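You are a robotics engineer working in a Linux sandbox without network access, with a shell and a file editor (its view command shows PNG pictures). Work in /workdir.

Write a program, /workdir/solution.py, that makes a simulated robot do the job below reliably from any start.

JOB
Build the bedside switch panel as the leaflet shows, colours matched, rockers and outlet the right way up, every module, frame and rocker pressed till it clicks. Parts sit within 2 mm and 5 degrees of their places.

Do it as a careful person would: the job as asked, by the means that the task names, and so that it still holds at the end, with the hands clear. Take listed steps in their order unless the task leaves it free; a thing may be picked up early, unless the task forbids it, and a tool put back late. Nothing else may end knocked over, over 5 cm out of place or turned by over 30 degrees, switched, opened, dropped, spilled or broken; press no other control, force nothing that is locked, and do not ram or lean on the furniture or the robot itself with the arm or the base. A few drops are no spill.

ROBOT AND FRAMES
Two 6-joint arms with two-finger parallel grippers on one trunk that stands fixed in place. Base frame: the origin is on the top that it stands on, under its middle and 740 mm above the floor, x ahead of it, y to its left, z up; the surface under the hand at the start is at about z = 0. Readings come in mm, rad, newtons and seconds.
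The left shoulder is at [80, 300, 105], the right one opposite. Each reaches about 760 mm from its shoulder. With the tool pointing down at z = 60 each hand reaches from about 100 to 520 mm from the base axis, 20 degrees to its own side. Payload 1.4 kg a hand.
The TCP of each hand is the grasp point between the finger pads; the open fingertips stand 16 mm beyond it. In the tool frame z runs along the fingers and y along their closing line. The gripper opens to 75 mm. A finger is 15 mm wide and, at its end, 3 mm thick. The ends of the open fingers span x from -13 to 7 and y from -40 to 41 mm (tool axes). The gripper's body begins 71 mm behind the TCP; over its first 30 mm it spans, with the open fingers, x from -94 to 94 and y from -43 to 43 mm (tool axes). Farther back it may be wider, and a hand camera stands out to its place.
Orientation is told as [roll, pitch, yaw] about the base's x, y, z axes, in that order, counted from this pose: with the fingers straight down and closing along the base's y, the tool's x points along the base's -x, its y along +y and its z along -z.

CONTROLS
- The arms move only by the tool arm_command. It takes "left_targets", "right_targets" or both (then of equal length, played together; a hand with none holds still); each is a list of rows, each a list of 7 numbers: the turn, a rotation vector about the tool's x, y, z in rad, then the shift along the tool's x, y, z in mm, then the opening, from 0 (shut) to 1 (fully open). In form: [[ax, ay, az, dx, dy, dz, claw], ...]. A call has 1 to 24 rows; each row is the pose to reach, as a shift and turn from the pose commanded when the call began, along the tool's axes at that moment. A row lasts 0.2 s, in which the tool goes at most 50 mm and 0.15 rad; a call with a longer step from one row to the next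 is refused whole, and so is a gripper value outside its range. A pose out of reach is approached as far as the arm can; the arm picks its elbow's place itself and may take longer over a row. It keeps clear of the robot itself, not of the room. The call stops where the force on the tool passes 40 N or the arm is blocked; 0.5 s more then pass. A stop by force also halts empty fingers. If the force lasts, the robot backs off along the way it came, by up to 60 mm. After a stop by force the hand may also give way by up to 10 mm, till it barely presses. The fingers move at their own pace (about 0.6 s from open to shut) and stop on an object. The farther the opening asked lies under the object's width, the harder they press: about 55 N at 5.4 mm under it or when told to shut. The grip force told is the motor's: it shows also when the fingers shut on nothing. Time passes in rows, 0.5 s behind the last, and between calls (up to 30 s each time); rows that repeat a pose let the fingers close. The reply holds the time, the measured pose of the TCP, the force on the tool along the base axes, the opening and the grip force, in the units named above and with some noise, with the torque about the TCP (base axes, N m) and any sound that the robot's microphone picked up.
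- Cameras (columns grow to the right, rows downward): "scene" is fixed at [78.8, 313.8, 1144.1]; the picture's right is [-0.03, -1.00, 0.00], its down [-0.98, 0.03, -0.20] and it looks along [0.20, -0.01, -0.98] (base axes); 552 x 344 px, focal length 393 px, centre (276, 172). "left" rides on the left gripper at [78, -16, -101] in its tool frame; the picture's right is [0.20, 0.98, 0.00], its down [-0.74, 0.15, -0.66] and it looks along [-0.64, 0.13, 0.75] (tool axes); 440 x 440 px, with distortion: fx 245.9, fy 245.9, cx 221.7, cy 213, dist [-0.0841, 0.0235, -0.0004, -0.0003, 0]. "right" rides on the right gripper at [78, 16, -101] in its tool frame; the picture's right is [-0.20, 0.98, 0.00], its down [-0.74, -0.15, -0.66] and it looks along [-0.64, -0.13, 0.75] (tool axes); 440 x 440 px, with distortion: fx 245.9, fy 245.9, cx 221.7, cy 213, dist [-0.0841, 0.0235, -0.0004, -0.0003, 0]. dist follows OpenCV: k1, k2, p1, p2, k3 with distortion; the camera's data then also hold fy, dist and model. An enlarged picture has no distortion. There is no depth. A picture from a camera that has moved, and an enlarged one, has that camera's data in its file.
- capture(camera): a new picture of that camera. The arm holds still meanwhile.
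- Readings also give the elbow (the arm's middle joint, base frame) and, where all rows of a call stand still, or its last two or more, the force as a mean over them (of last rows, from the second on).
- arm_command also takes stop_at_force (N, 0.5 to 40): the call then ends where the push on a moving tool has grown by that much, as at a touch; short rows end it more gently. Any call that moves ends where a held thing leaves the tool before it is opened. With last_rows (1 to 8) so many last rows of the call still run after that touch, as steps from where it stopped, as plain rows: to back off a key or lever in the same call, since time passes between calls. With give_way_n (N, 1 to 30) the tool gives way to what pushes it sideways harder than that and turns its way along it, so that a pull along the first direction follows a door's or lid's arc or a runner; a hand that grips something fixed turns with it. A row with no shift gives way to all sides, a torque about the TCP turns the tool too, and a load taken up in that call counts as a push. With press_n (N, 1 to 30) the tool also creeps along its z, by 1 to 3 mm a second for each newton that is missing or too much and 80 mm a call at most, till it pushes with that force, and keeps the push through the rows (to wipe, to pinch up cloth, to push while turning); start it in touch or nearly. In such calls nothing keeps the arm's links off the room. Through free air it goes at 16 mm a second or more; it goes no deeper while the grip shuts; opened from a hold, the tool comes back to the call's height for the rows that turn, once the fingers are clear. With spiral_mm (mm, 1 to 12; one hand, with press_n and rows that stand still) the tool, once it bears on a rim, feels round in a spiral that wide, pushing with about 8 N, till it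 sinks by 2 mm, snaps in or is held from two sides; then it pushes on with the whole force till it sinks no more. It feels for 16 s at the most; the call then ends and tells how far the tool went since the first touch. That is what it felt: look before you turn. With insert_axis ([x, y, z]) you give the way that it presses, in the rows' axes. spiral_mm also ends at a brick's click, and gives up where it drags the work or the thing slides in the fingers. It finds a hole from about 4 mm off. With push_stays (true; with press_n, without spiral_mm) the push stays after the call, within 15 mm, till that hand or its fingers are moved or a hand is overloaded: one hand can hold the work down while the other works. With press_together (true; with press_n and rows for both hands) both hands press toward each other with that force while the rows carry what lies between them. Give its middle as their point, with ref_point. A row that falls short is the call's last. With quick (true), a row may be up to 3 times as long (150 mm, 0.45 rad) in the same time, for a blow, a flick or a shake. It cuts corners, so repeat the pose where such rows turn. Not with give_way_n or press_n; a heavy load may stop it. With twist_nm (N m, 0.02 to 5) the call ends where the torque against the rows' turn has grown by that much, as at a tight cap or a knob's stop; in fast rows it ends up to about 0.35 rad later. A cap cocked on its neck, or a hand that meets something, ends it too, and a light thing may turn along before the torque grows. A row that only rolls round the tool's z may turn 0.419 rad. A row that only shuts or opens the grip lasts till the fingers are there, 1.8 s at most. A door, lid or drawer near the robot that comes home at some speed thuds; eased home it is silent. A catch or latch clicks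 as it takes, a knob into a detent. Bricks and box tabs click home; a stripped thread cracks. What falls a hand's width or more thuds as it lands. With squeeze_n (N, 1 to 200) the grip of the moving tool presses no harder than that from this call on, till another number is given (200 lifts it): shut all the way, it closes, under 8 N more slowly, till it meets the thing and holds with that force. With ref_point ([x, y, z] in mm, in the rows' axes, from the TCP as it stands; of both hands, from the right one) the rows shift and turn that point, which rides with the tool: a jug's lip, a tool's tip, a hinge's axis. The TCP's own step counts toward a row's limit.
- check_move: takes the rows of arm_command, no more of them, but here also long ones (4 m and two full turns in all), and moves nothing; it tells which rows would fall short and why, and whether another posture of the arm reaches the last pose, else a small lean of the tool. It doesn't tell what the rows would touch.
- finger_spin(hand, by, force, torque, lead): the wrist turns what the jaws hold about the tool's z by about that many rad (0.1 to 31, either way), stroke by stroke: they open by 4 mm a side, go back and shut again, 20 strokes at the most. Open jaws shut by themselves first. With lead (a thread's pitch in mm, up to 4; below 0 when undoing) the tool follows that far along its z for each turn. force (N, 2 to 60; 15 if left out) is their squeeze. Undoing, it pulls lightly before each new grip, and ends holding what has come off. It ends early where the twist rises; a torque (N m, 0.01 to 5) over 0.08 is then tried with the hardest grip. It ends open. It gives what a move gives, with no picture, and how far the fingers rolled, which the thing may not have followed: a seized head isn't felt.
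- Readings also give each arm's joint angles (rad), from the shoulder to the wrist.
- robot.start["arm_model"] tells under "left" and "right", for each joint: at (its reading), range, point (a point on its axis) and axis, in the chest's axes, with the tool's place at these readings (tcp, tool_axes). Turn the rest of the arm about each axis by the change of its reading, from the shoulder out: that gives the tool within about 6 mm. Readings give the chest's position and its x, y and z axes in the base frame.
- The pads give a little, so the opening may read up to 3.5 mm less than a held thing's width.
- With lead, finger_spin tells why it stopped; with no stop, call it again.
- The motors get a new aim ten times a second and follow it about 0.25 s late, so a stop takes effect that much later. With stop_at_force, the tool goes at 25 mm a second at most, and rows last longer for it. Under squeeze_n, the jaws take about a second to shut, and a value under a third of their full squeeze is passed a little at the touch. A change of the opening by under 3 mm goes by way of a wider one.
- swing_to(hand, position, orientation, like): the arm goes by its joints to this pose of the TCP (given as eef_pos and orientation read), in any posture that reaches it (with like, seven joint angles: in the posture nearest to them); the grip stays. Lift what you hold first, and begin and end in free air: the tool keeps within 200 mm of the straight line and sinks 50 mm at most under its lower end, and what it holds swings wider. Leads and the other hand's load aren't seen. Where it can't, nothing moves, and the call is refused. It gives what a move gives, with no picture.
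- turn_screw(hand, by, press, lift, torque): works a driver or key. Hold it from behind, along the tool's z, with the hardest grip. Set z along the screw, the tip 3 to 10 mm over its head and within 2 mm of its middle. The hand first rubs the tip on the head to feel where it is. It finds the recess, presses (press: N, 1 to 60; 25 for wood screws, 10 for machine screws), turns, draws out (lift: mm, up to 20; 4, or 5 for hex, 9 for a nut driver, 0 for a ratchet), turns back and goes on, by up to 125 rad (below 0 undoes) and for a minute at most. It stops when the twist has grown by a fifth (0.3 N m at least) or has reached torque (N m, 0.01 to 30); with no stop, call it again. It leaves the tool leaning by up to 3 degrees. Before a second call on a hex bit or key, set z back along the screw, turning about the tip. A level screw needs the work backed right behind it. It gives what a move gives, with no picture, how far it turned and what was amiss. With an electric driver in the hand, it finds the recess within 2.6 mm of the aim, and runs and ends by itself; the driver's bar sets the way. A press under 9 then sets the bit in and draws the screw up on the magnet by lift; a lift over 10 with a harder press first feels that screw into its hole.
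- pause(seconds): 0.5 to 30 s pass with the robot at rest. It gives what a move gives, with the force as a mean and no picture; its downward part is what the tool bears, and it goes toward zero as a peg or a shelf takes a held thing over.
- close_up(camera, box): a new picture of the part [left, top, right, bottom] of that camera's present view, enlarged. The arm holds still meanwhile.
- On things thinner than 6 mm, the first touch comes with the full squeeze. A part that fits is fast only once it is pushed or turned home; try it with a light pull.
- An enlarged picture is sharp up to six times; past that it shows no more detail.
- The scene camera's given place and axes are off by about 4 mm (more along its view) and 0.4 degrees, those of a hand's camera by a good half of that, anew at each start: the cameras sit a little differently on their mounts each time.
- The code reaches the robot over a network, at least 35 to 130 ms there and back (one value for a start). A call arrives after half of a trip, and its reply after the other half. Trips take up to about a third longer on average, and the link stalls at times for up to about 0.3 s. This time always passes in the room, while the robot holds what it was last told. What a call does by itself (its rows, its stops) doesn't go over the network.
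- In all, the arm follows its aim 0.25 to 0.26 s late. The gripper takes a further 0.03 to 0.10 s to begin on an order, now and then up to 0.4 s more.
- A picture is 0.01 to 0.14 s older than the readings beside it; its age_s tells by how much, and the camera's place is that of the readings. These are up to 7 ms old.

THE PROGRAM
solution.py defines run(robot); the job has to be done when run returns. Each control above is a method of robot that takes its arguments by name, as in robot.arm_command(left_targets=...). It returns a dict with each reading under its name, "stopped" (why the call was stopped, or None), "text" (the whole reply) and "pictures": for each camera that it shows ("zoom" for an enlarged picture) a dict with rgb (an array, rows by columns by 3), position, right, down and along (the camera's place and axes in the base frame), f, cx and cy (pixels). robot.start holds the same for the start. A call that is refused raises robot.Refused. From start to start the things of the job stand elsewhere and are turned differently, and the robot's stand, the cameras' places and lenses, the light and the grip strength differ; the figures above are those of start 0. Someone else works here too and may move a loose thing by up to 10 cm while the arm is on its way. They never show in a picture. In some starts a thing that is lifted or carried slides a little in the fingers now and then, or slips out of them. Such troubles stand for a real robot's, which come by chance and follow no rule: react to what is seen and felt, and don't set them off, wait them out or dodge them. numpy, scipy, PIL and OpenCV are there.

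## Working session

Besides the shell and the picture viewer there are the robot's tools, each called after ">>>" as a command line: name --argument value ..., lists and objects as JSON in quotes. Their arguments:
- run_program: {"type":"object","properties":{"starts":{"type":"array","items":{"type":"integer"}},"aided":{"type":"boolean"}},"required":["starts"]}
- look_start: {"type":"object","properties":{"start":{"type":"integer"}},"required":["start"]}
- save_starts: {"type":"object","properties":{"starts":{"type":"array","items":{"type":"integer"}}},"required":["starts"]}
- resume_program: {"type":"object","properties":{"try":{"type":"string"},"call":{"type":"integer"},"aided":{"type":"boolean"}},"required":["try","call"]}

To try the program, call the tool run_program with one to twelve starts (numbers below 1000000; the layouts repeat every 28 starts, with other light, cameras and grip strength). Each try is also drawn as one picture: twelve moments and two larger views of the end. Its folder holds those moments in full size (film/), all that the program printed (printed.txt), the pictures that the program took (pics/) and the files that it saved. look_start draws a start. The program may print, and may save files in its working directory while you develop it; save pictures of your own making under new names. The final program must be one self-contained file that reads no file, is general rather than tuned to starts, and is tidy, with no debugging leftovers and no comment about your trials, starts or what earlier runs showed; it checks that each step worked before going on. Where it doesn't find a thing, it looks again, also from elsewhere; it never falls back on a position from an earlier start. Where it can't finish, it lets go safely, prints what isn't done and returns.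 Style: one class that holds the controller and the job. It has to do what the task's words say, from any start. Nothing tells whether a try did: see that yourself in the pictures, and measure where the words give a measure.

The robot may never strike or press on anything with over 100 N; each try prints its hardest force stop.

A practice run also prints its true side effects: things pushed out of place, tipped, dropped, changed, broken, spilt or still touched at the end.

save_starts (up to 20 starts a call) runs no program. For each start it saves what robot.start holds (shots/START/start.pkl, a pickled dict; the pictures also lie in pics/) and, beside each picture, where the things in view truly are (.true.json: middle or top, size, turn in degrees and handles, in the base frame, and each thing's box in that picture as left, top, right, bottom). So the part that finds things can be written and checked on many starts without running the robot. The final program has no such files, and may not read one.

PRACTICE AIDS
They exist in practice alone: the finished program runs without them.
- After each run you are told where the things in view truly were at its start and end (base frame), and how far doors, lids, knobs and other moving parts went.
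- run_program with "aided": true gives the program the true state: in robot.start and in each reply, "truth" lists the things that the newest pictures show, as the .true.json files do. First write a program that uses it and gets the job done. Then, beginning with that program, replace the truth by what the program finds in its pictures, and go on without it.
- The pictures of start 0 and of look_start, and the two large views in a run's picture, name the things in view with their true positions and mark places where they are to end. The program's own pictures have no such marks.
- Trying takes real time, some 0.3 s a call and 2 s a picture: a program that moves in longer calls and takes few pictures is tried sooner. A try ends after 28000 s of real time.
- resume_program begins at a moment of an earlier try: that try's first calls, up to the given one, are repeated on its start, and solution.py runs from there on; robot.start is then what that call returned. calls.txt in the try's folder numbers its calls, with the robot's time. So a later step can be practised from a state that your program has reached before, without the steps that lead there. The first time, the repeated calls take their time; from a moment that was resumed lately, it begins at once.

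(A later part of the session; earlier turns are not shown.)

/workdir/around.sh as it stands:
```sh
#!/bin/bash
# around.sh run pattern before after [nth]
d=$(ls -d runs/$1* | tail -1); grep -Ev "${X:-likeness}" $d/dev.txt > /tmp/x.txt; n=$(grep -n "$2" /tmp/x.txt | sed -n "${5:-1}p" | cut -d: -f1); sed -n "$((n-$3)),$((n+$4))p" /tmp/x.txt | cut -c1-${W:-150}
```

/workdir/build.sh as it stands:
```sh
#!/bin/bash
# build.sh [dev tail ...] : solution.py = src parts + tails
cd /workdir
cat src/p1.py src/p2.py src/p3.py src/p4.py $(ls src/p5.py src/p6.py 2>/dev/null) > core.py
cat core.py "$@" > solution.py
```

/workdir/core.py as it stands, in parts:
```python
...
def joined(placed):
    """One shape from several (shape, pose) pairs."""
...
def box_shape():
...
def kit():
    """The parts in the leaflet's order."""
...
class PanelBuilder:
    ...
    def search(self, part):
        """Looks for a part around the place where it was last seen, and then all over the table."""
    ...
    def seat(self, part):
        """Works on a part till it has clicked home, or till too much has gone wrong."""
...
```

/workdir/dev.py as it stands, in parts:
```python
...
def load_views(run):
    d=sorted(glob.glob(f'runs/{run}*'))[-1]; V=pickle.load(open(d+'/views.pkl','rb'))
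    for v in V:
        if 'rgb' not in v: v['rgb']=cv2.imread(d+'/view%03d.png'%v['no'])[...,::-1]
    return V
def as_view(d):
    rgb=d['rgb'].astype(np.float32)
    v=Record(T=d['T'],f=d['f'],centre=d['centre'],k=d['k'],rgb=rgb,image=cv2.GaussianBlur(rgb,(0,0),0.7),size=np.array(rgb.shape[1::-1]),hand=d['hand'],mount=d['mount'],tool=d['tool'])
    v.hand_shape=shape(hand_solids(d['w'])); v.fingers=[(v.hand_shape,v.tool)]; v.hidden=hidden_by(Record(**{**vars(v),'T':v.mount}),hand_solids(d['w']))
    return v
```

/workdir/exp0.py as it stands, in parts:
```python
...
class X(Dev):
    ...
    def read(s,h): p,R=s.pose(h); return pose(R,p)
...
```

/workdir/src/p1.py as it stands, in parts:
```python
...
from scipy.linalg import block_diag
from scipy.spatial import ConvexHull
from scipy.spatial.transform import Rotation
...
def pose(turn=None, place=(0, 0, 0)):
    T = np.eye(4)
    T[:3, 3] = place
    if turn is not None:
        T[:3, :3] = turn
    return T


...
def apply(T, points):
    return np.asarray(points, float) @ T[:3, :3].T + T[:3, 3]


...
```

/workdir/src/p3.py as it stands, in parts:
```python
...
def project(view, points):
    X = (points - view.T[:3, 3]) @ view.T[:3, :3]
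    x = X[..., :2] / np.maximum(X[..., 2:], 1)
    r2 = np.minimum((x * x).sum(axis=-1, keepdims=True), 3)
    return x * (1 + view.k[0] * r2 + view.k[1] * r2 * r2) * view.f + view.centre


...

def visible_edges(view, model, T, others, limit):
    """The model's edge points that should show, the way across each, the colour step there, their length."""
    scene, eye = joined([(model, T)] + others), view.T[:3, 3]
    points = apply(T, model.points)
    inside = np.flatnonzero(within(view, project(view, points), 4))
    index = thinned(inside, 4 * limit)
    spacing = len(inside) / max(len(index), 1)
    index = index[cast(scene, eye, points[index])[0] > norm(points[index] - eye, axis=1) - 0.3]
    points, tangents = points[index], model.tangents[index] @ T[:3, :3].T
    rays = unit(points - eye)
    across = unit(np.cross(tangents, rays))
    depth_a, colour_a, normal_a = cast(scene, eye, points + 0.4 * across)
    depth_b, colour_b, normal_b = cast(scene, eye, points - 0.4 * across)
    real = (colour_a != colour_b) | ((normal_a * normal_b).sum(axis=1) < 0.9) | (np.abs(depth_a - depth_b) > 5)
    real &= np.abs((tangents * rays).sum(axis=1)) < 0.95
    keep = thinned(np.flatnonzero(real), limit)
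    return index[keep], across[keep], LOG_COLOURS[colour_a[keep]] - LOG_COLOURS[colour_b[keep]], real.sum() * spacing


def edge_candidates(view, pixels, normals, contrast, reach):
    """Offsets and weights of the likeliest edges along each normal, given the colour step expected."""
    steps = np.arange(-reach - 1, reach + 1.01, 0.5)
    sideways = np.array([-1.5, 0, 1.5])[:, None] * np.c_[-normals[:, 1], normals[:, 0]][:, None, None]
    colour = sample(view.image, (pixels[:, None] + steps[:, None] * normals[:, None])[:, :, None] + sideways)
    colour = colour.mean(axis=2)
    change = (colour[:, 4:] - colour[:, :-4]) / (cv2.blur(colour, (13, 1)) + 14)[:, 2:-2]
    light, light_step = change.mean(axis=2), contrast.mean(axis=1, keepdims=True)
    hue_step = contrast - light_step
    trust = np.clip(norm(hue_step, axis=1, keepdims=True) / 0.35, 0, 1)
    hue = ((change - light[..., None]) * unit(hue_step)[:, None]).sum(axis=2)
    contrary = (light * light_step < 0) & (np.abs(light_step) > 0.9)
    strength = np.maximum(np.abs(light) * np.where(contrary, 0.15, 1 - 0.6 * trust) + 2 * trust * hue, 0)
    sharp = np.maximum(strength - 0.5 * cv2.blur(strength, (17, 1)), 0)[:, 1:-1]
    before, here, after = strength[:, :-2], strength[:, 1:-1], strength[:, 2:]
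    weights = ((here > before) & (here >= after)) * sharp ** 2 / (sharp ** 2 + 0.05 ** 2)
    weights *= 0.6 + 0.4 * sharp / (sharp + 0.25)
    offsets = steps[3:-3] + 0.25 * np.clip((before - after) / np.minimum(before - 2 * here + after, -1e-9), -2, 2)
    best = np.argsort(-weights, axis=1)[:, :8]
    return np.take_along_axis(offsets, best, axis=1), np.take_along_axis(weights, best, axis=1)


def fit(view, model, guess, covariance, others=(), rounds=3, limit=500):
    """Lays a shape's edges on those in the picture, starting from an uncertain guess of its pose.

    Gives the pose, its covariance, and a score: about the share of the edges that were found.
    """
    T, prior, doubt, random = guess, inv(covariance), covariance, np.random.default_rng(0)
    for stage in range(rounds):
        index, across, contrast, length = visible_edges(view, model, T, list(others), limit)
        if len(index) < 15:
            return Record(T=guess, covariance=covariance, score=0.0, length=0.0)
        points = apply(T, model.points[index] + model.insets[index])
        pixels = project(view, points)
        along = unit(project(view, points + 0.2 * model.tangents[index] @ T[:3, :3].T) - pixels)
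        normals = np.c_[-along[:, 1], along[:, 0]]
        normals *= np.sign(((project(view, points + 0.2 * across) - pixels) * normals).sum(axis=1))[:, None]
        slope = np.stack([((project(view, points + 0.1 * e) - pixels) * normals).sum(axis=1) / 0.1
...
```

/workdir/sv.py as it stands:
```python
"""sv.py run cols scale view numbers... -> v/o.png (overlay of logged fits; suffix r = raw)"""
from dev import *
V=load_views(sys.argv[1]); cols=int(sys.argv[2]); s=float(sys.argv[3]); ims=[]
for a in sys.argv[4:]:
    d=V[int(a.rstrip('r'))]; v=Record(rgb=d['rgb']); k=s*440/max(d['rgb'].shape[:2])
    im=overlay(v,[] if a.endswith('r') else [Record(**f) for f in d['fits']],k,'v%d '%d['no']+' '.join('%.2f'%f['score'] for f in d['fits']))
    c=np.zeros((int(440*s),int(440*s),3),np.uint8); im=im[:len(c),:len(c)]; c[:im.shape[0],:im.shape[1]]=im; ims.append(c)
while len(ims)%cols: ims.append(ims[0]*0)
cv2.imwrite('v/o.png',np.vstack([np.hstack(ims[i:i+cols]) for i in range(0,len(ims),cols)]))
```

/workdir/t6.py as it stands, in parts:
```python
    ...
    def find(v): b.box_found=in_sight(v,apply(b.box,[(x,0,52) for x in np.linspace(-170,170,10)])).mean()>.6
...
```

```bash
cd /workdir && cat > a.py <<'E'
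import glob,re
for f in sorted(glob.glob('runs/02[356]*/dev.txt')):
    L=[l.rstrip() for l in open(f)]
    ev=[];last=''
    for i,l in enumerate(L):
        m=re.match(r'\s*\d+\s+\d+ +(.*)',l)
        if not m: continue
        t=m[1]
        if t.startswith('insert'): ev.append(['I'])
        if not ev: continue
        if t.startswith('press '): last=t; 
        if t.startswith('stroke') and re.search(r'F (3|22|30)\.0',t): ev[-1].append(re.sub(r'stroke to h (\S+) F (\S+): at (\[.*?\]).*',r'h\1 F\2\3',t).replace('  ',' '))
        if 'heard' in t: ev[-1].append(re.search(r"'heard': '(.*?)'",t)[1].upper())
        if t.startswith('inspect'): ev[-1].append('insp '+t[8:])
        if t.startswith('recognise') and ev[-1][-1].startswith('insp'): ev[-1].append(t[t.find('('):] if '(' in t else 'None')
    for e in ev:
        if any(x.startswith('insp') for x in e) and not any('SNAP, POP' in x for x in e): print(f[5:16],' | '.join(e[1:])[:420])
E
python3 a.py
```

```text
023_start37 h3.0 F3.0[-2.2 -1.4 1.3] | h0.0 F22.0[-2.4 -3.9 -3.8] | insp left green rocker | (300 435 63 -100deg up 1.00) err 1.6 0.5 -0.8deg foot 64 tilt 0
023_start37 h3.0 F3.0[-0.4 0.1 2.5] | h0.0 F22.0[0.7 2.1 1.2] | insp left yellow rocker | (288 346 62 -100deg up 1.00) err 1.1 -0.4 -0.6deg foot 64 tilt 1 | h0.0 F30.0[-2.5 0.5 -2.4] | insp left yellow rocker | (288 345 62 -100deg up 1.00) err 1.4 -1.1 -0.6deg foot 64 tilt 0 | h0.0 F30.0[-2. 2. -3.] | insp left yellow rocker | (289 345 62 -100deg up 1.00) err 2.1 -1.0 0.5deg foot 64 tilt 0 | h0.0 F30.0[-1.9 2.6 -2.7] | insp left
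023_start50 h3.0 F3.0[-0.9 -1.  2.8] | h0.0 F22.0[-1.9 -0.5 -0.1] | insp right yellow rocker | (292 38 63 -90deg up 1.00) err 3.2 -0.1 -1.5deg foot 64 tilt 0
023_start54 h3.0 F3.0[-2.1 2. -0.8] | h0.0 F22.0[-2.2 2.5 -1.6] | insp left green rocker | (277 220 62 -91deg up 1.00) err 1.2 -1.4 0.2deg foot 64 tilt 0 | insp left green rocker | (277 219 62 -91deg up 1.00) err 1.2 -1.4 0.3deg foot 64 tilt 0
025_start42 h3.0 F3.0[-1.5 -1.5 2.4] | h0.0 F22.0[-2.5 -0.3 -1.3] | insp right yellow rocker | (303 88 63 -91deg up 1.00) err 2.4 -0.6 -0.4deg foot 64 tilt 0
025_start47 h0.0 F3.0[-0.7 -0.1 0.1] | h0.0 F22.0[-1.7 -0.8 -1.6] | insp right blue rocker | (295 68 64 -89deg up 1.00) err 0.1 0.1 0.0deg foot 62 tilt 5
025_start47 h0.0 F3.0[-0.4 -0.7 2. ] | h0.0 F22.0[0.3 0.1 0.9] | insp right grey rocker | (297 -27 61 -88deg up 1.00) err 0.5 -0.1 0.7deg foot 64 tilt 0
025_start48 h3.0 F3.0[-1.2 2.6 1.2] | h0.0 F22.0[-1.7 6. -4.6] | insp left yellow rocker | (273 123 60 -93deg up 1.00) err 2.1 -1.2 0.6deg foot 61 tilt 0 | SNAP | h0.0 F30.0[-4.1 8.6 -9.6]
026_start56 h3.0 F3.0[-2.2 0.4 1.1] | h0.0 F22.0[-2.6 2.7 -0.5] | insp left green rocker | (237 436 63 -84deg up 1.00) err 0.6 0.1 -0.1deg foot 63 tilt 3 | h0.0 F30.0[-2.9 0.3 -4.2] | insp left green rocker | (236 436 63 -84deg up 1.00) err 0.5 0.2 -0.3deg foot 63 tilt 2 | h0.0 F30.0[-3.8 0.3 -4. ] | insp left green rocker | (237 435 63 -84deg up 1.00) err 0.9 -0.7 0.0deg foot 64 tilt 1 | h0.0 F30.0[-3.5 1. -4.1] | insp left gre
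026_start56 h3.0 F3.0[-1.4 0.9 1.3] | h0.0 F22.0[-1.7 2.7 -0.9] | insp left yellow rocker | (247 347 62 -82deg up 1.00) err 0.4 -1.0 0.1deg foot 64 tilt 0
026_start61 h18.0 F3.0[-0. -0.4 21.1] | h0.0 F22.0[-2.8 0.9 5.5] | insp left outlet | None
026_start62 h3.0 F3.0[-0.7 -1.4 2.2] | h0.0 F22.0[-2.3 -0.5 -1.3] | insp right yellow rocker | (228 134 63 -99deg up 1.00) err 0.9 1.2 -0.3deg foot 64 tilt 1
026_start63 h0.0 F3.0[ 0.2 1.2 -1.8] | h0.0 F22.0[-0.1 2.7 -0.1] | insp left red rocker | (275 455 62 -88deg up 0.98) err -0.0 -2.3 -0.3deg foot 60 tilt 14
026_start64 h3.0 F3.0[-0.6 -1.1 1.4] | h0.0 F22.0[-1.1 0.2 -0.5] | insp right yellow rocker | (288 39 64 -90deg up 1.00) err 3.3 0.0 -0.3deg foot 64 tilt 0
026_start66 h3.0 F3.0[ 0.2 -1.4 2.3] | h0.0 F22.0[ 0.6 -2.9 -2.7] | insp right yellow rocker | (271 146 64 -88deg up 1.00) err 3.1 0.6 -0.0deg foot 64 tilt 1
026_start67 h18.0 F3.0[ 0.2 -1.2 14.6] | h0.0 F22.0[-0.1 -3. -2.3] | insp left red module | (295 161 27 91deg up 1.00) err 1.1 -0.9 1.1deg foot 28 tilt 0 | h0.0 F30.0[-1.8 -2.3 -4.2] | insp left red module | (296 162 27 91deg up 1.00) err 1.6 -0.1 1.1deg foot 28 tilt 0 | h0.0 F30.0[-1.7 -2.8 -4.4] | insp left red module | (296 162 27 91deg up 1.00) err 1.7 -0.2 1.1deg foot 28 tilt 0
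026_start67 h18.0 F3.0[-0.1 -1. 15.1] | h0.0 F22.0[-0.6 -1.9 -1.8] | insp left green module | (296 183 27 92deg up 1.00) err 1.8 -1.1 1.6deg foot 28 tilt 0 | h0.0 F30.0[-2.7 -2.1 -5.3] | insp left green module | (296 184 27 91deg up 1.00) err 1.8 -0.8 1.4deg foot 28 tilt 0 | h0.0 F30.0[-2.3 -1.6 -5.1] | insp left green module | (296 183 27 91deg up 1.00) err 1.9 -0.9 1.4deg foot 28 tilt 0
026_start67 h18.0 F3.0[ 0.  3.9 14.3] | h0.0 F22.0[-1.4 4.4 -2.8] | insp left blue module | (295 251 27 91deg up 1.00) err 0.8 -0.3 0.6deg foot 28 tilt 0
026_start67 h18.0 F3.0[-0.1 -0.8 14.9] | h0.0 F30.0[-1.8 -3.1 -5.4] | insp left blue module | (295 248 27 91deg up 1.00) err 1.1 0.1 1.2deg foot 28 tilt 0 | h0.0 F30.0[-1.9 -3.1 -5.4] | insp left blue module | (295 249 27 91deg up 1.00) err 1.1 0.8 1.2deg foot 28 tilt 0
026_start67 h18.0 F3.0[-0.1 1. 15.7] | h0.0 F22.0[-1.5 3.5 -2.5] | insp left yellow module | (295 271 27 91deg up 1.00) err 0.7 -0.3 1.4deg foot 28 tilt 0 | h0.0 F30.0[-3.9 2.4 -6.1] | insp left yellow module | (295 270 27 91deg up 1.00) err 1.2 -0.3 1.4deg foot 28 tilt 0 | h0.0 F30.0[-3.2 2.8 -6.1] | insp left yellow module | (295 271 27 92deg up 1.00) err 1.1 0.3 1.5deg foot 28 tilt 0
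026_start67 h18.0 F3.0[-0.3 0.6 22.1] | h18.0 F3.0[ 0.4 0.5 21.6] | h18.0 F3.0[ 0.  0.6 21.3] | h0.0 F22.0[-2.1 0.8 6.6] | insp left grey module | None
```

```bash
cd /workdir && cat > a.py <<'E'
import glob,re,collections
D=collections.defaultdict(list)
for f in sorted(glob.glob('runs/02[356]*/dev.txt')):
    key=None
    for l in open(f):
        m=re.match(r'\s*\d+\s+\d+ +(.*)',l)
        if not m: continue
        t=m[1]
        if t.startswith('insert'):
            x,_,z=map(int,re.search(r'\((.*)\)',t)[1].split()); key=(z,'2nd' if x in(-118,-32) else 'out' if x==129 else 'wide' if x==43 else '1st')
        if t.startswith(('put_down','take')): key=None
        m=re.match(r'stroke to h (\S+) F 3.0: at \[(.*?)\]',t)
        if m and key: D[key+(m[1],)].append(float(m[2].split()[2]))
import numpy as np
for k in sorted(D): print(k,len(D[k]),' '.join('%.1f'%x for x in sorted(D[k])))
E
python3 a.py
```

```text
(28, '1st', '18.0') 65 14.3 14.6 14.7 14.9 15.1 15.1 15.2 15.2 15.3 15.3 15.4 15.4 15.4 15.5 15.5 15.6 15.6 15.7 15.7 15.7 15.8 15.8 15.8 15.8 15.8 15.8 15.8 15.9 15.9 15.9 16.0 16.2 16.2 16.2 16.2 16.2 16.2 16.3 16.3 16.3 16.3 16.3 16.3 16.3 16.3 16.4 16.4 16.4 16.4 16.5 16.5 16.5 16.5 16.5 16.5 16.5 16.6 16.6 16.7 16.7 16.7 16.7 16.8 16.9 23.2
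(28, '2nd', '18.0') 63 14.6 14.8 14.9 15.1 15.2 15.2 15.3 15.4 15.4 15.4 15.5 15.5 15.6 15.6 15.6 15.7 15.7 15.7 15.7 15.7 15.7 15.7 15.7 15.7 15.7 15.8 15.8 15.9 15.9 15.9 15.9 15.9 15.9 16.0 16.0 16.0 16.0 16.0 16.0 16.0 16.0 16.0 16.1 16.1 16.1 16.1 16.2 16.2 16.3 16.3 16.3 16.3 16.3 16.4 16.4 16.4 16.5 16.5 16.5 16.6 16.7 16.8 22.7
(28, 'out', '18.0') 28 11.2 12.2 12.6 12.8 13.4 13.4 13.5 13.7 13.8 14.0 14.7 14.8 15.1 15.2 15.2 15.3 15.4 15.4 15.5 15.5 15.7 15.8 15.9 15.9 16.0 16.9 16.9 21.1
(28, 'wide', '18.0') 32 11.3 11.5 11.8 12.0 12.3 12.9 13.1 13.6 13.6 13.8 14.2 14.2 14.3 14.3 14.4 14.6 15.0 15.1 15.2 15.2 15.2 15.3 15.4 15.8 15.8 15.9 16.4 16.6 16.6 21.3 21.6 22.1
(52, '1st', '2.0') 54 -0.1 0.0 0.3 0.3 0.3 0.4 0.4 0.5 0.6 0.7 0.7 0.7 0.7 0.8 0.8 0.9 0.9 0.9 0.9 1.0 1.0 1.1 1.1 1.1 1.1 1.2 1.2 1.2 1.2 1.2 1.2 1.2 1.3 1.4 1.4 1.4 1.5 1.7 1.7 1.8 1.8 1.8 1.9 2.0 2.0 2.0 2.1 2.2 2.2 2.2 2.2 2.2 2.4 2.9
(52, 'out', '7.0') 27 4.0 4.1 4.3 4.4 4.8 4.8 4.8 4.8 4.9 4.9 5.1 5.2 5.5 5.6 5.7 5.7 5.7 5.7 5.9 6.1 6.5 6.7 6.8 6.9 6.9 7.0 7.4
(52, 'wide', '2.0') 27 -0.2 0.0 0.5 0.6 0.7 0.7 0.9 1.0 1.2 1.3 1.4 1.5 1.5 1.6 1.6 1.6 1.6 1.6 1.8 1.9 2.2 2.4 2.6 3.0 3.3 3.3 3.7
(60, '1st', '0.0') 53 -4.2 -2.6 -2.5 -2.3 -2.2 -2.2 -1.9 -1.9 -1.8 -1.8 -1.8 -1.6 -1.5 -1.5 -1.3 -1.2 -1.2 -1.1 -1.1 -1.0 -0.8 -0.8 -0.8 -0.7 -0.7 -0.7 -0.7 -0.6 -0.6 -0.6 -0.4 -0.4 -0.4 -0.3 -0.2 0.0 0.1 0.5 0.9 2.1 2.3 2.4 2.5 2.6 2.6 2.6 2.7 2.8 2.8 2.9 3.0 3.3 4.1
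(60, '2nd', '3.0') 67 -1.0 -0.9 -0.8 -0.8 -0.2 0.0 0.1 0.2 0.3 0.3 0.4 0.6 0.6 0.6 0.6 0.6 0.7 0.7 1.0 1.0 1.0 1.1 1.1 1.1 1.2 1.2 1.2 1.3 1.3 1.3 1.4 1.4 1.7 2.0 2.0 2.2 2.2 2.3 2.3 2.4 2.5 2.5 2.5 2.6 2.6 2.6 2.6 2.8 2.8 2.8 2.9 2.9 3.0 3.0 3.3 3.4 3.5 3.7 4.1 4.4 5.2 5.6 7.2 7.5 8.3 8.4 8.5
(60, 'wide', '0.0') 28 -1.7 -1.6 -1.3 -1.0 -0.5 -0.5 -0.3 -0.2 0.0 0.0 0.1 0.3 0.3 0.4 0.6 0.9 0.9 1.7 1.7 1.9 2.0 2.0 2.5 2.7 2.8 3.3 3.5 3.6
```

```bash
cd /workdir && for f in runs/02[356]*/dev.txt; do echo -n "${f:5:11} "; grep "fit v.* n9888" $f | head -30 | awk '{k=$4; if(!(k in c)) o[n++]=k; c[k]++; s[k]=s[k] " " $7 "/" $9} END{for(i=0;i<n;i++) if(c[o[i]]>=6) printf "%s%s |", o[i], s[o[i]]; print ""}'; done | cut -c1-220
```

```text
023_start35 v1 0.19/2983 0.19/2917 0.21/3290 0.20/3395 0.19/1706 0.19/2043 |v2 0.63/2256 0.55/2256 0.63/2256 0.54/2215 0.40/2622 0.37/2718 |
023_start36 v1 0.58/2719 0.48/3008 0.58/2719 0.48/3016 0.58/2719 0.30/3164 |
023_start37 v1 0.49/414 0.48/416 0.46/393 0.46/415 0.10/2178 0.12/1733 |v2 0.61/2299 0.53/2060 0.61/2299 0.53/2060 0.61/2299 0.53/2060 |
023_start38 v1 0.53/1813 0.39/2052 0.53/1805 0.39/2044 0.54/1805 0.39/2044 |
023_start39 v1 0.22/3147 0.20/3232 0.22/2544 0.22/2281 0.19/2832 0.18/2920 |v2 0.68/2151 0.60/1912 0.67/2159 0.60/1912 0.39/2779 0.41/2598 |
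023_start40 v1 0.52/1483 0.38/1697 0.52/1483 0.27/1912 0.24/2332 0.27/1920 |v20 0.56/342 0.18/1912 0.21/1302 0.11/3460 0.10/3731 0.11/3180 0.10/3541 |
023_start41 v1 0.63/1772 0.48/2002 0.63/1772 0.30/2497 0.38/2563 0.34/2859 |v21 0.00/0 0.08/3551 0.07/3848 0.08/3898 0.07/4211 0.07/3898 0.07/4202 |
023_start48 v1 0.62/2109 0.47/2299 0.62/2118 0.47/2299 0.62/2109 0.47/2299 |
023_start50 v1 0.55/2645 0.44/2769 0.55/2645 0.44/2777 0.55/2645 0.44/2769 |
023_start54 v1 0.50/1788 0.36/2044 0.50/1796 0.29/2241 0.50/1780 0.36/2044 |v22 0.52/439 0.11/3420 0.10/3648 0.11/3191 0.11/3433 0.11/3029 0.11/3054 |
025_start40 v1 0.56/2250 0.43/2670 0.24/3255 0.25/3057 0.56/2250 0.45/2678 |v21 0.59/191 0.09/3353 0.09/3442 0.09/3101 0.09/3205 0.09/2965 0.09/2951 |v24 0.00/0 0.08/3700 0.08/4046 0.14/2496 0.14/2063 0.14/2497 0.14/2034
025_start41 v1 0.69/1632 0.52/2250 0.69/1632 0.34/2604 0.42/2439 0.37/2884 |v23 0.46/142 0.22/3534 0.22/2892 0.20/3761 0.20/3491 0.13/3837 0.11/3640 |v27 0.00/0 0.22/2845 0.24/2303 0.16/3288 0.18/2616 0.20/3256 0.18/2838
025_start42 v1 0.56/2645 0.46/2884 0.56/2612 0.46/2876 0.56/2645 0.46/2884 |v15 0.39/361 0.22/3947 0.22/3782 0.17/3898 0.22/3692 0.19/3930 0.21/3741 |
025_start43 v1 0.14/2464 0.12/2411 0.13/2807 0.11/2874 0.10/2362 0.09/2300 |v2 0.61/2497 0.49/2381 0.61/2497 0.48/2381 0.61/2497 0.49/2381 |
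025_start44 v1 0.68/517 0.55/642 0.66/521 0.54/643 0.14/1318 0.16/1088 |v2 0.66/2431 0.57/2208 0.66/2423 0.57/2208 0.66/2431 0.57/2208 |v7 0.72/393 0.74/382 0.75/343 0.75/388 0.76/340 0.15/3097 0.16/2764 |
025_start45 v1 0.64/3139 0.55/3205 0.64/3139 0.56/3197 0.65/3139 0.55/3205 |
025_start47 v1 0.67/2563 0.56/2810 0.67/2563 0.55/2802 0.68/2563 0.56/2802 |
025_start48 v1 0.67/1673 0.52/2250 0.42/2085 0.41/2456 0.67/1673 0.49/2250 |v19 0.00/0 0.15/3634 0.14/3256 0.09/3335 0.09/3522 0.10/3141 0.09/3217 |
025_start49 v1 0.14/2410 0.17/2250 0.12/2614 0.15/2699 0.18/1654 0.20/1498 |v2 0.63/2307 0.50/2192 0.63/2307 0.50/2192 0.63/2307 0.50/2192 |
025_start54 v1 0.54/1780 0.40/2357 0.54/1780 0.33/2464 0.56/1780 0.40/2357 |v19 0.58/258 0.19/3557 0.19/3125 0.25/646 0.18/856 0.17/832 0.13/1095 |v21 0.00/0 0.14/2644 0.11/2386 0.09/3481 0.08/3683 0.10/3536 0.10/2428 |
026_start56 v1 0.55/325 0.47/361 0.61/388 0.52/461 0.14/302 0.12/431 |v2 0.56/2554 0.46/2423 0.56/2554 0.46/2423 0.57/2554 0.40/1763 |
026_start57 v1 0.15/2810 0.16/2755 0.19/1379 0.18/1409 0.19/2157 0.19/1923 |v2 0.64/2381 0.56/2085 0.64/2381 0.56/2085 0.64/2381 0.56/2085 |
026_start58 v1 0.69/506 0.55/640 0.65/508 0.51/639 0.20/1434 0.25/1252 |v2 0.65/2538 0.57/2258 0.65/2538 0.57/2258 0.65/2538 0.57/2258 |v8 0.71/290 0.08/3576 0.08/3799 0.08/3708 0.08/4029 0.08/3840 0.08/4145 |
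026_start59 v1 0.19/2109 0.22/1226 0.13/1967 0.14/1721 0.15/2899 0.17/2372 |v2 0.54/2601 0.41/2904 0.34/2626 0.33/2786 0.54/2607 0.34/3054 |
026_start60 v1 0.66/368 0.58/430 0.11/659 0.10/602 0.63/364 0.55/421 |v2 0.61/2159 0.56/1945 0.61/2159 0.56/1945 0.61/2167 0.56/1936 |v10 0.66/257 0.08/3584 0.08/3799 0.08/3634 0.08/3815 0.13/3228 0.15/3522 |
026_start61 v1 0.59/438 0.49/538 0.21/1071 0.15/1030 0.55/470 0.47/531 |v2 0.61/2662 0.52/2414 0.61/2662 0.52/2423 0.41/3153 0.39/3050 |
026_start62 v1 0.45/2118 0.36/2612 0.29/2554 0.26/3049 0.45/2118 0.37/2629 |v2 0.56/432 0.57/429 0.56/459 0.54/434 0.10/3327 0.09/3485 |v4 0.62/3156 0.52/3222 0.62/3156 0.52/3222 0.36/2851 0.37/2678 |v26 0.00/0 0.17/3438
026_start63 v1 0.72/371 0.61/441 0.17/2533 0.18/2548 0.69/373 0.59/449 |v2 0.67/2637 0.57/2398 0.67/2637 0.47/2983 0.67/2637 0.57/2398 |
026_start64 v1 0.66/2703 0.57/2925 0.36/3057 0.35/3032 0.66/2703 0.57/2925 |
026_start65 v1 0.12/2375 0.12/2271 0.11/2603 0.11/2662 0.19/1671 0.23/1457 |v2 0.63/2447 0.50/2340 0.63/2447 0.50/2340 0.62/2447 0.50/2340 |
026_start66 v1 0.61/1409 0.42/1994 0.61/1409 0.34/2208 0.61/1409 0.42/1994 |v19 0.62/374 0.13/1245 0.14/1068 0.19/1111 0.19/1006 0.63/361 0.61/346 |
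026_start67 v1 0.70/527 0.54/708 0.69/534 0.55/677 0.70/538 0.55/693 |
```

```bash
cd /workdir && X='likeness|n[0-9]{3,4} score' W=150 ./around.sh '026*61' 'insert left (129 0 28)' 0 36 1; grep -n "fit v" runs/026_start61/dev.txt | awk '$2>=190 && $2<=225' | cut -c1-120 | head -40
```

```text
 248   589   insert left (129 0 28)
 251   597     travelled left [-0.58 -0.01  0.31 -0.3   0.01 -1.01] [283. 195. 112.]
 252   597     look v58 left f 437
 252   597     held off [-0.3  0.7  2.5] [-0.2  1.1 -0.2]
 252   597     fit v58 n13632 score 0.68 len 550 step [-1.1 -0.9 -1.3] [-0.4  0.9  0.1]
 252   597     box (280 325 0 -89deg up 1.00) err 1.8 -0.9 0.4deg foot 0 tilt 0 errs [ 0.3 -0.2 -0.6 -0.  -0.4  1.9  0.1  0.3] [-3. -0. -5.]
 252   597     line_up left (129 0 28) (279 324 -1)
 254   609       settled miss [-0.2  0.1  0.2] [-0.1  0.  -0.1]
 255   609       look v59 left f 441
 255   609       held off [-0.1  0.6  2.5] [-0.   1.3 -0.3]
 255   609       fit v59 n13632 score 0.69 len 550 step [ 0.3 -0.6 -0.7] [-0.3  0.1 -0.1]
 257   620       settled miss [-0.6  0.1 -0.7] [-0.   0.3 -0.2]
 258   620       look v60 left f 441
 258   620       held off [-0.   0.6  2.2] [-0.   1.4 -0.3]
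 258   620       fit v60 n13632 score 0.69 len 505 step [-0.1 -2.8 -0. ] [-0.2  0.1 -0. ]
 259   626       settled miss [-0.  -0.2  0.2] [-0.1 -0.1  0.2]
 260   626       look v61 left f 441
 260   626       held off [0.  0.7 2.6] [ 0.1  1.4 -0.3]
 260   626       fit v61 n13632 score 0.66 len 544 step [ 0.2 -3.9 -0.4] [-0.1  0.   0. ]
 261   633       settled miss [-0.2 -0.3 -0. ] [-0.  -0.1  0.2]
 262   633       look v62 left f 441
 262   633       held off [0.1 0.7 2.3] [ 0.1  1.4 -0.3]
 262   633       fit v62 n13632 score 0.61 len 549 step [ 0.2 -3.7  0.1] [-0.1  0.  -0. ]
 263   640       settled miss [0.  0.1 0.3] [-0.1  0.   0.2]
 264   640       look v63 left f 441
 264   640       held off [0.  0.5 2.7] [ 0.1  1.3 -0.2]
 264   640       fit v63 n13632 score 0.58 len 549 step [-0.2 -2.  -0.2] [0.  0.  0.1]
 265   645     stroke to h 18.0 F 3.0: at [-0.  -0.4 21.1] [-0.2 -0.4  0.1] force [0.5, 0.2, 4.7] w 43.7
 266   649     stroke to h 0.0 F 24.0: at [-1.9  0.6 15.1] [-0.4 -0.2 -0. ] force [1.1, 0.6, 34.6] w 43.7
 267   651     stroke to h 15.1 F 1.0: at [ 0.8  0.6 20.9] [-0.2 -0.6  0.1] force [-0.5, -0.5, 3.8] w 43.7
 268   652     grip 52.2 -> 51.4
 269   654     stroke to h 18.0 F 0.0: at [-0.3  0.  17.3] [0.2 0.  0.1] force [-0.6, 0.1, -1.1] w 51.4
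 269   654 press outlet 22
 269   654   approach outlet (279 311 -2)
 271   661   settled miss [-0.6 -0.4  0.5] [-0.  0.  0.]
 272   664   stroke to h 0.0 F 22.0: at [-2.8  0.9  5.5] [ 0.1  0.2 -0. ] force [0.2, -1.0, 25.6] w 43.4
 273   666   stroke to h 16.0 F 0.0: at [-0.6  1.  16.6] [ 0.1 -0.3 -0.1] force [-1.6, 0.6, -1.6] w 43.4
607: 191   445       fit v48 n712 score 0.63 len 326 step [0.8 0.  0.2] [ 0.9 -0.4 -0.8]
608: 191   445       fit v48 n712 score 0.63 len 326 step [0.8 0.1 0.2] [ 1.  -0.3 -0.9]
610: 191   445       fit v48 n12024 score 0.62 len 1595 step [-0.1 -0.3  0.1] [-0.   0.1 -0. ]
621: 202   472   fit v49 n896 score 0.65 len 402 step [-0.2  7.1 -1.6] [0.6 0.2 0.6]
624: 202   472   fit v49 n896 score 0.48 len 399 step [ 0.7 -0.7  0.7] [-0.6 -0.9 -0.2]
635: 207   483   fit v50 n896 score 0.61 len 359 step [0.3 0.1 0.1] [-0.1 -0.1 -0.3]
636: 207   483   fit v50 n896 score 0.61 len 359 step [0.3 0.1 0.1] [-0.1 -0.1 -0.3]
642: 212   496     fit v51 n896 score 0.62 len 361 step [ 0.9 -0.6 -0.9] [ 0.3 -0.5 -0.1]
643: 212   496     fit v51 n896 score 0.63 len 362 step [ 1.  -0.6 -0.9] [ 0.3 -0.7 -0. ]
645: 212   496     fit v51 n12736 score 0.68 len 1165 step [-0.3  0.2 -0.4] [-0.2  0.5  0.1]
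650: 215   508       fit v52 n896 score 0.60 len 364 step [ 0.7 -0.7 -0.9] [ 0.3 -0.2  0. ]
651: 215   508       fit v52 n896 score 0.60 len 366 step [ 0.8 -0.8 -1. ] [ 0.4 -0.3  0.1]
653: 215   508       fit v52 n12736 score 0.66 len 1153 step [ 0.  -0.5 -0.4] [-0.1  0.2 -0.1]
656: 217   514       fit v53 n896 score 0.60 len 357 step [ 0.3 -0.4 -1. ] [ 0.4 -0.2 -0. ]
657: 217   514       fit v53 n896 score 0.60 len 357 step [ 0.3 -0.4 -1.1] [ 0.4 -0.2  0. ]
659: 217   514       fit v53 n12736 score 0.68 len 1130 step [-0.  -0.3 -0.1] [-0.  -0.  -0.1]
```

```bash
cd /workdir && export OMP_NUM_THREADS=1; python3 sv.py 026_start61 3 1.2 59r 60r 61r 59 60 61
```

```text
(no output)
```

View /workdir/v/o.png

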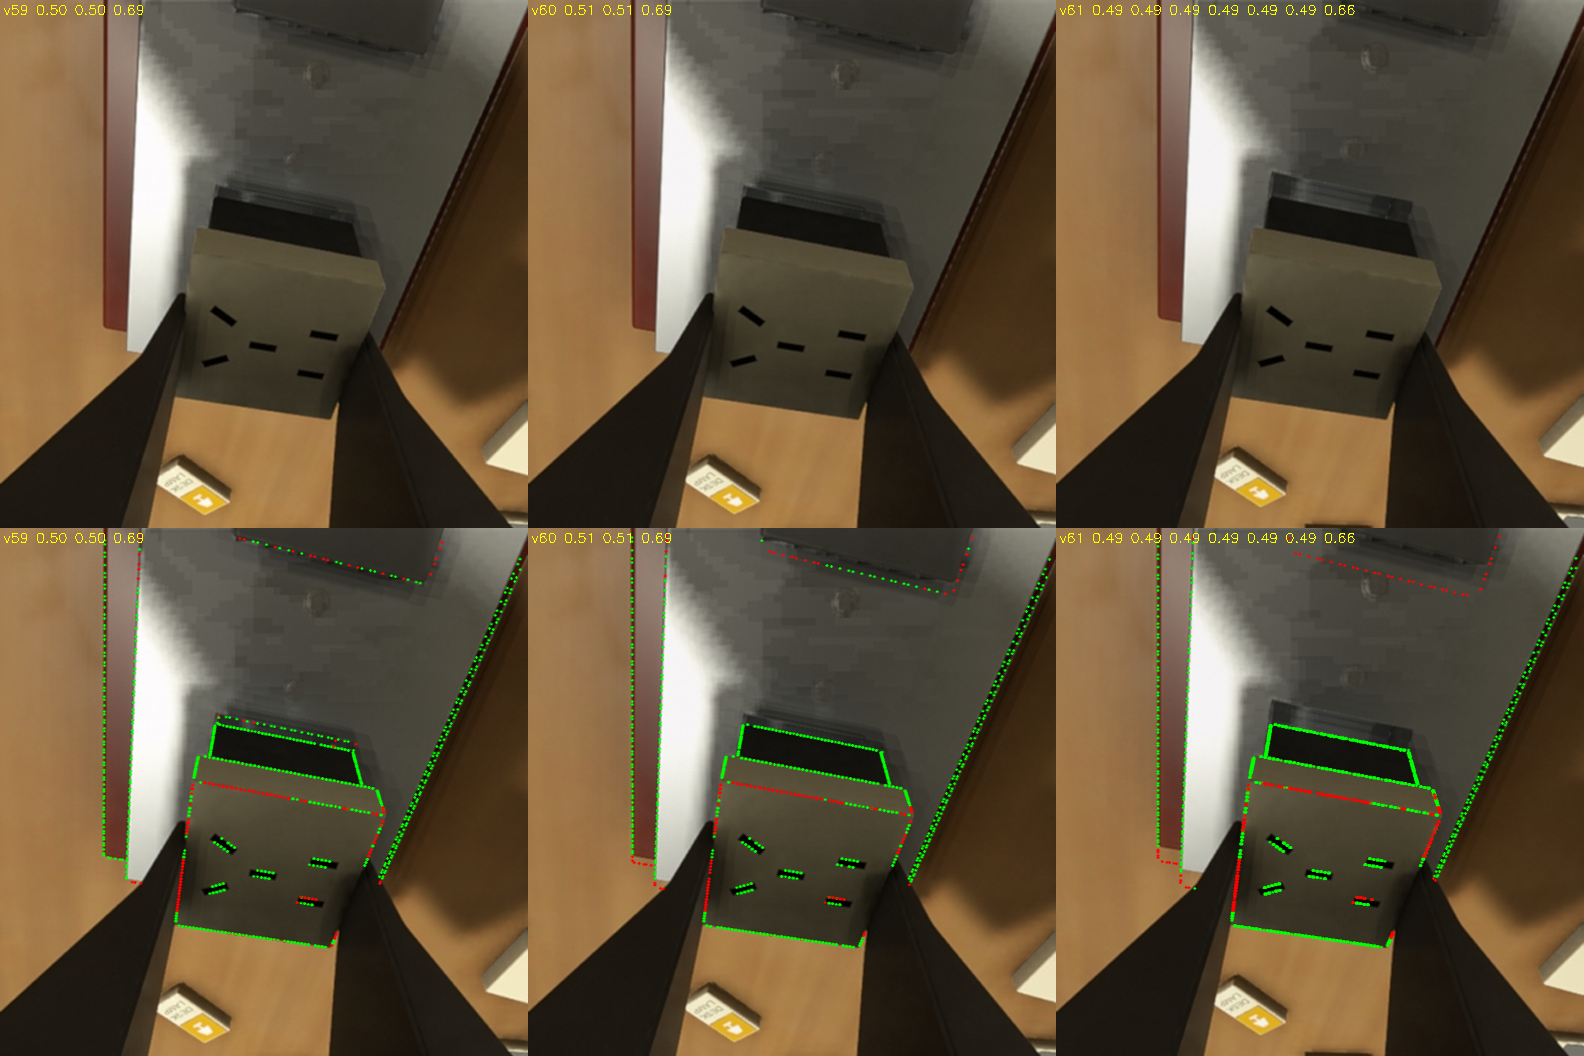

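```bash
cd /workdir && python3 - <<'E'
import re
p='src/p3.py'; s=open(p).read()
s=s.replace('''def fit(view, model, guess, covariance, others=(), rounds=3, limit=500):
    """Lays a shape's edges on those in the picture, starting from an uncertain guess of its pose.

    Gives the pose, its covariance, and a score: about the share of the edges that were found.
    """
    T, prior, doubt, random = guess, inv(covariance), covariance, np.random.default_rng(0)
''','''def fit(view, model, guess, covariance, others=(), front=None, rounds=3, limit=500):
    """Lays a shape's edges on those in the picture, starting from an uncertain guess of its pose.

    Other shapes may hide it; the edges of one that is in front of it are not taken for its own.
    Gives the pose, its covariance, and a score: about the share of the edges that were found.
    """
    T, prior, doubt, random = guess, inv(covariance), covariance, np.random.default_rng(0)
    others, foreign = list(others) + [front] * bool(front), front and KDTree(project(view, apply(front[1], front[0].points)))
''')
s=s.replace("visible_edges(view, model, T, list(others), limit)","visible_edges(view, model, T, others, limit)")
s=s.replace('''contrast, reach)
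        steps, widths''','''contrast, reach)
        if front:
            weights *= foreign.query(pixels[:, None] + offsets[..., None] * normals[:, None])[0] > 2.5
        steps, widths''')
open(p,'w').write(s)
p='src/p1.py'; s=open(p).read()
s=s.replace("from scipy.spatial import ConvexHull","from scipy.spatial import ConvexHull, KDTree")
open(p,'w').write(s)
E
./build.sh tail.py; cat > h3.py <<'E'
"""line_up box fits, with and without masking the held part's edges"""
from dev import *
parts={p.name:p for p in kit()}; bare=box_shape()
for run in sys.argv[1:]:
  V=load_views(run); out=[]
  for d in V:
    if not d['load'] or not d['fits']: continue
    f=d['fits'][-1]
    if f['n']<9000 or abs(f['cov'][2,2]-4)>1.5 or abs(f['cov'][5,5]-1e-4)>1e-6: continue
    v=as_view(d); p=parts[d['load']]; own=d['fits'][:-1]
    held=max(own,key=lambda o:o['score']-0.06*(o is not own[0]))['T']
    panel=joined([(bare,np.eye(4))]+[(parts[n].shape,parts[n].seat) for n in d['seated']])
    r=fit(v,panel,f['guess'],f['cov'],v.fingers,(p.shape,held))
    at=lambda T:apply(T,p.seat[:3,3])
    Rb=f['guess'][:3,:3]
    a=(at(f['T'])-at(f['guess']))@Rb; b=(at(r.T)-at(f['guess']))@Rb
    out.append(norm((a-b)[:2]))
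    if out[-1]>.5 or norm(b[:2])>1.6: print(run,d['no'],p.name,'old',a,'%.2f'%f['score'],'new',b,'%.2f'%r.score,'sd',np.sqrt(np.diag(r.covariance))[:3])
  print(run,len(out),np.percentile(out,[50,90,100]))
E
export OMP_NUM_THREADS=1; (python3 h3.py 026_start{61,56,57,58,59,60} > /tmp/a.txt &  python3 h3.py 026_start{62,63,64,65,66} > /tmp/b.txt; wait); cat /tmp/a.txt /tmp/b.txt
```

```text
026_start61 10 [0.02 0.03 0.03]
026_start56 29 [0.01 0.04 0.06]
026_start57 27 [0.01 0.08 0.13]
026_start58 22 [0.01 0.03 0.07]
026_start59 20 [0.01 0.02 0.12]
026_start60 26 [0.01 0.03 0.04]
026_start62 30 [0.   0.03 0.05]
026_start63 22 [0.02 0.04 0.31]
026_start64 33 [0.02 0.06 0.11]
026_start65 29 [0.01 0.08 0.11]
026_start66 30 [0.01 0.03 0.07]
```

```bash
cd /workdir && sed -i 's/abs(f\[.cov.\]\[2,2\]-4)>1.5 or //' h3.py; export OMP_NUM_THREADS=1; (python3 h3.py 026_start{61,56,57,58,59,60} > /tmp/a.txt &  python3 h3.py 026_start{62,63,64,65,66} > /tmp/b.txt; wait); cat /tmp/a.txt /tmp/b.txt
```

```text
026_start61 60 outlet old [ 2.71 -0.17  0.44] 0.69 new [ 0.28 -0.19  0.29] 0.68 sd [0.25 0.28 0.54]
026_start61 61 outlet old [ 3.82  0.18 -0.21] 0.66 new [-2.55  0.16 -0.42] 0.68 sd [0.26 0.28 0.56]
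026_start61 62 outlet old [3.7  0.05 0.23] 0.61 new [-1.04  0.05  0.13] 0.61 sd [0.27 0.37 0.63]
026_start61 63 outlet old [ 1.97  0.05 -0.31] 0.58 new [-0.08  0.04 -0.37] 0.60 sd [0.28 0.37 0.63]
026_start61 18 [0.02 3.12 6.38]
026_start56 40 [0.01 0.04 0.06]
026_start57 39 [0.01 0.07 0.13]
026_start58 35 [0.01 0.03 0.07]
026_start59 33 [0.01 0.01 0.12]
026_start60 34 [0.01 0.03 0.04]
026_start62 39 [0.   0.03 0.06]
026_start63 35 [0.02 0.04 0.31]
026_start64 41 [0.02 0.06 0.11]
026_start65 38 [0.01 0.08 0.11]
026_start66 45 [0.01 0.03 0.07]
```

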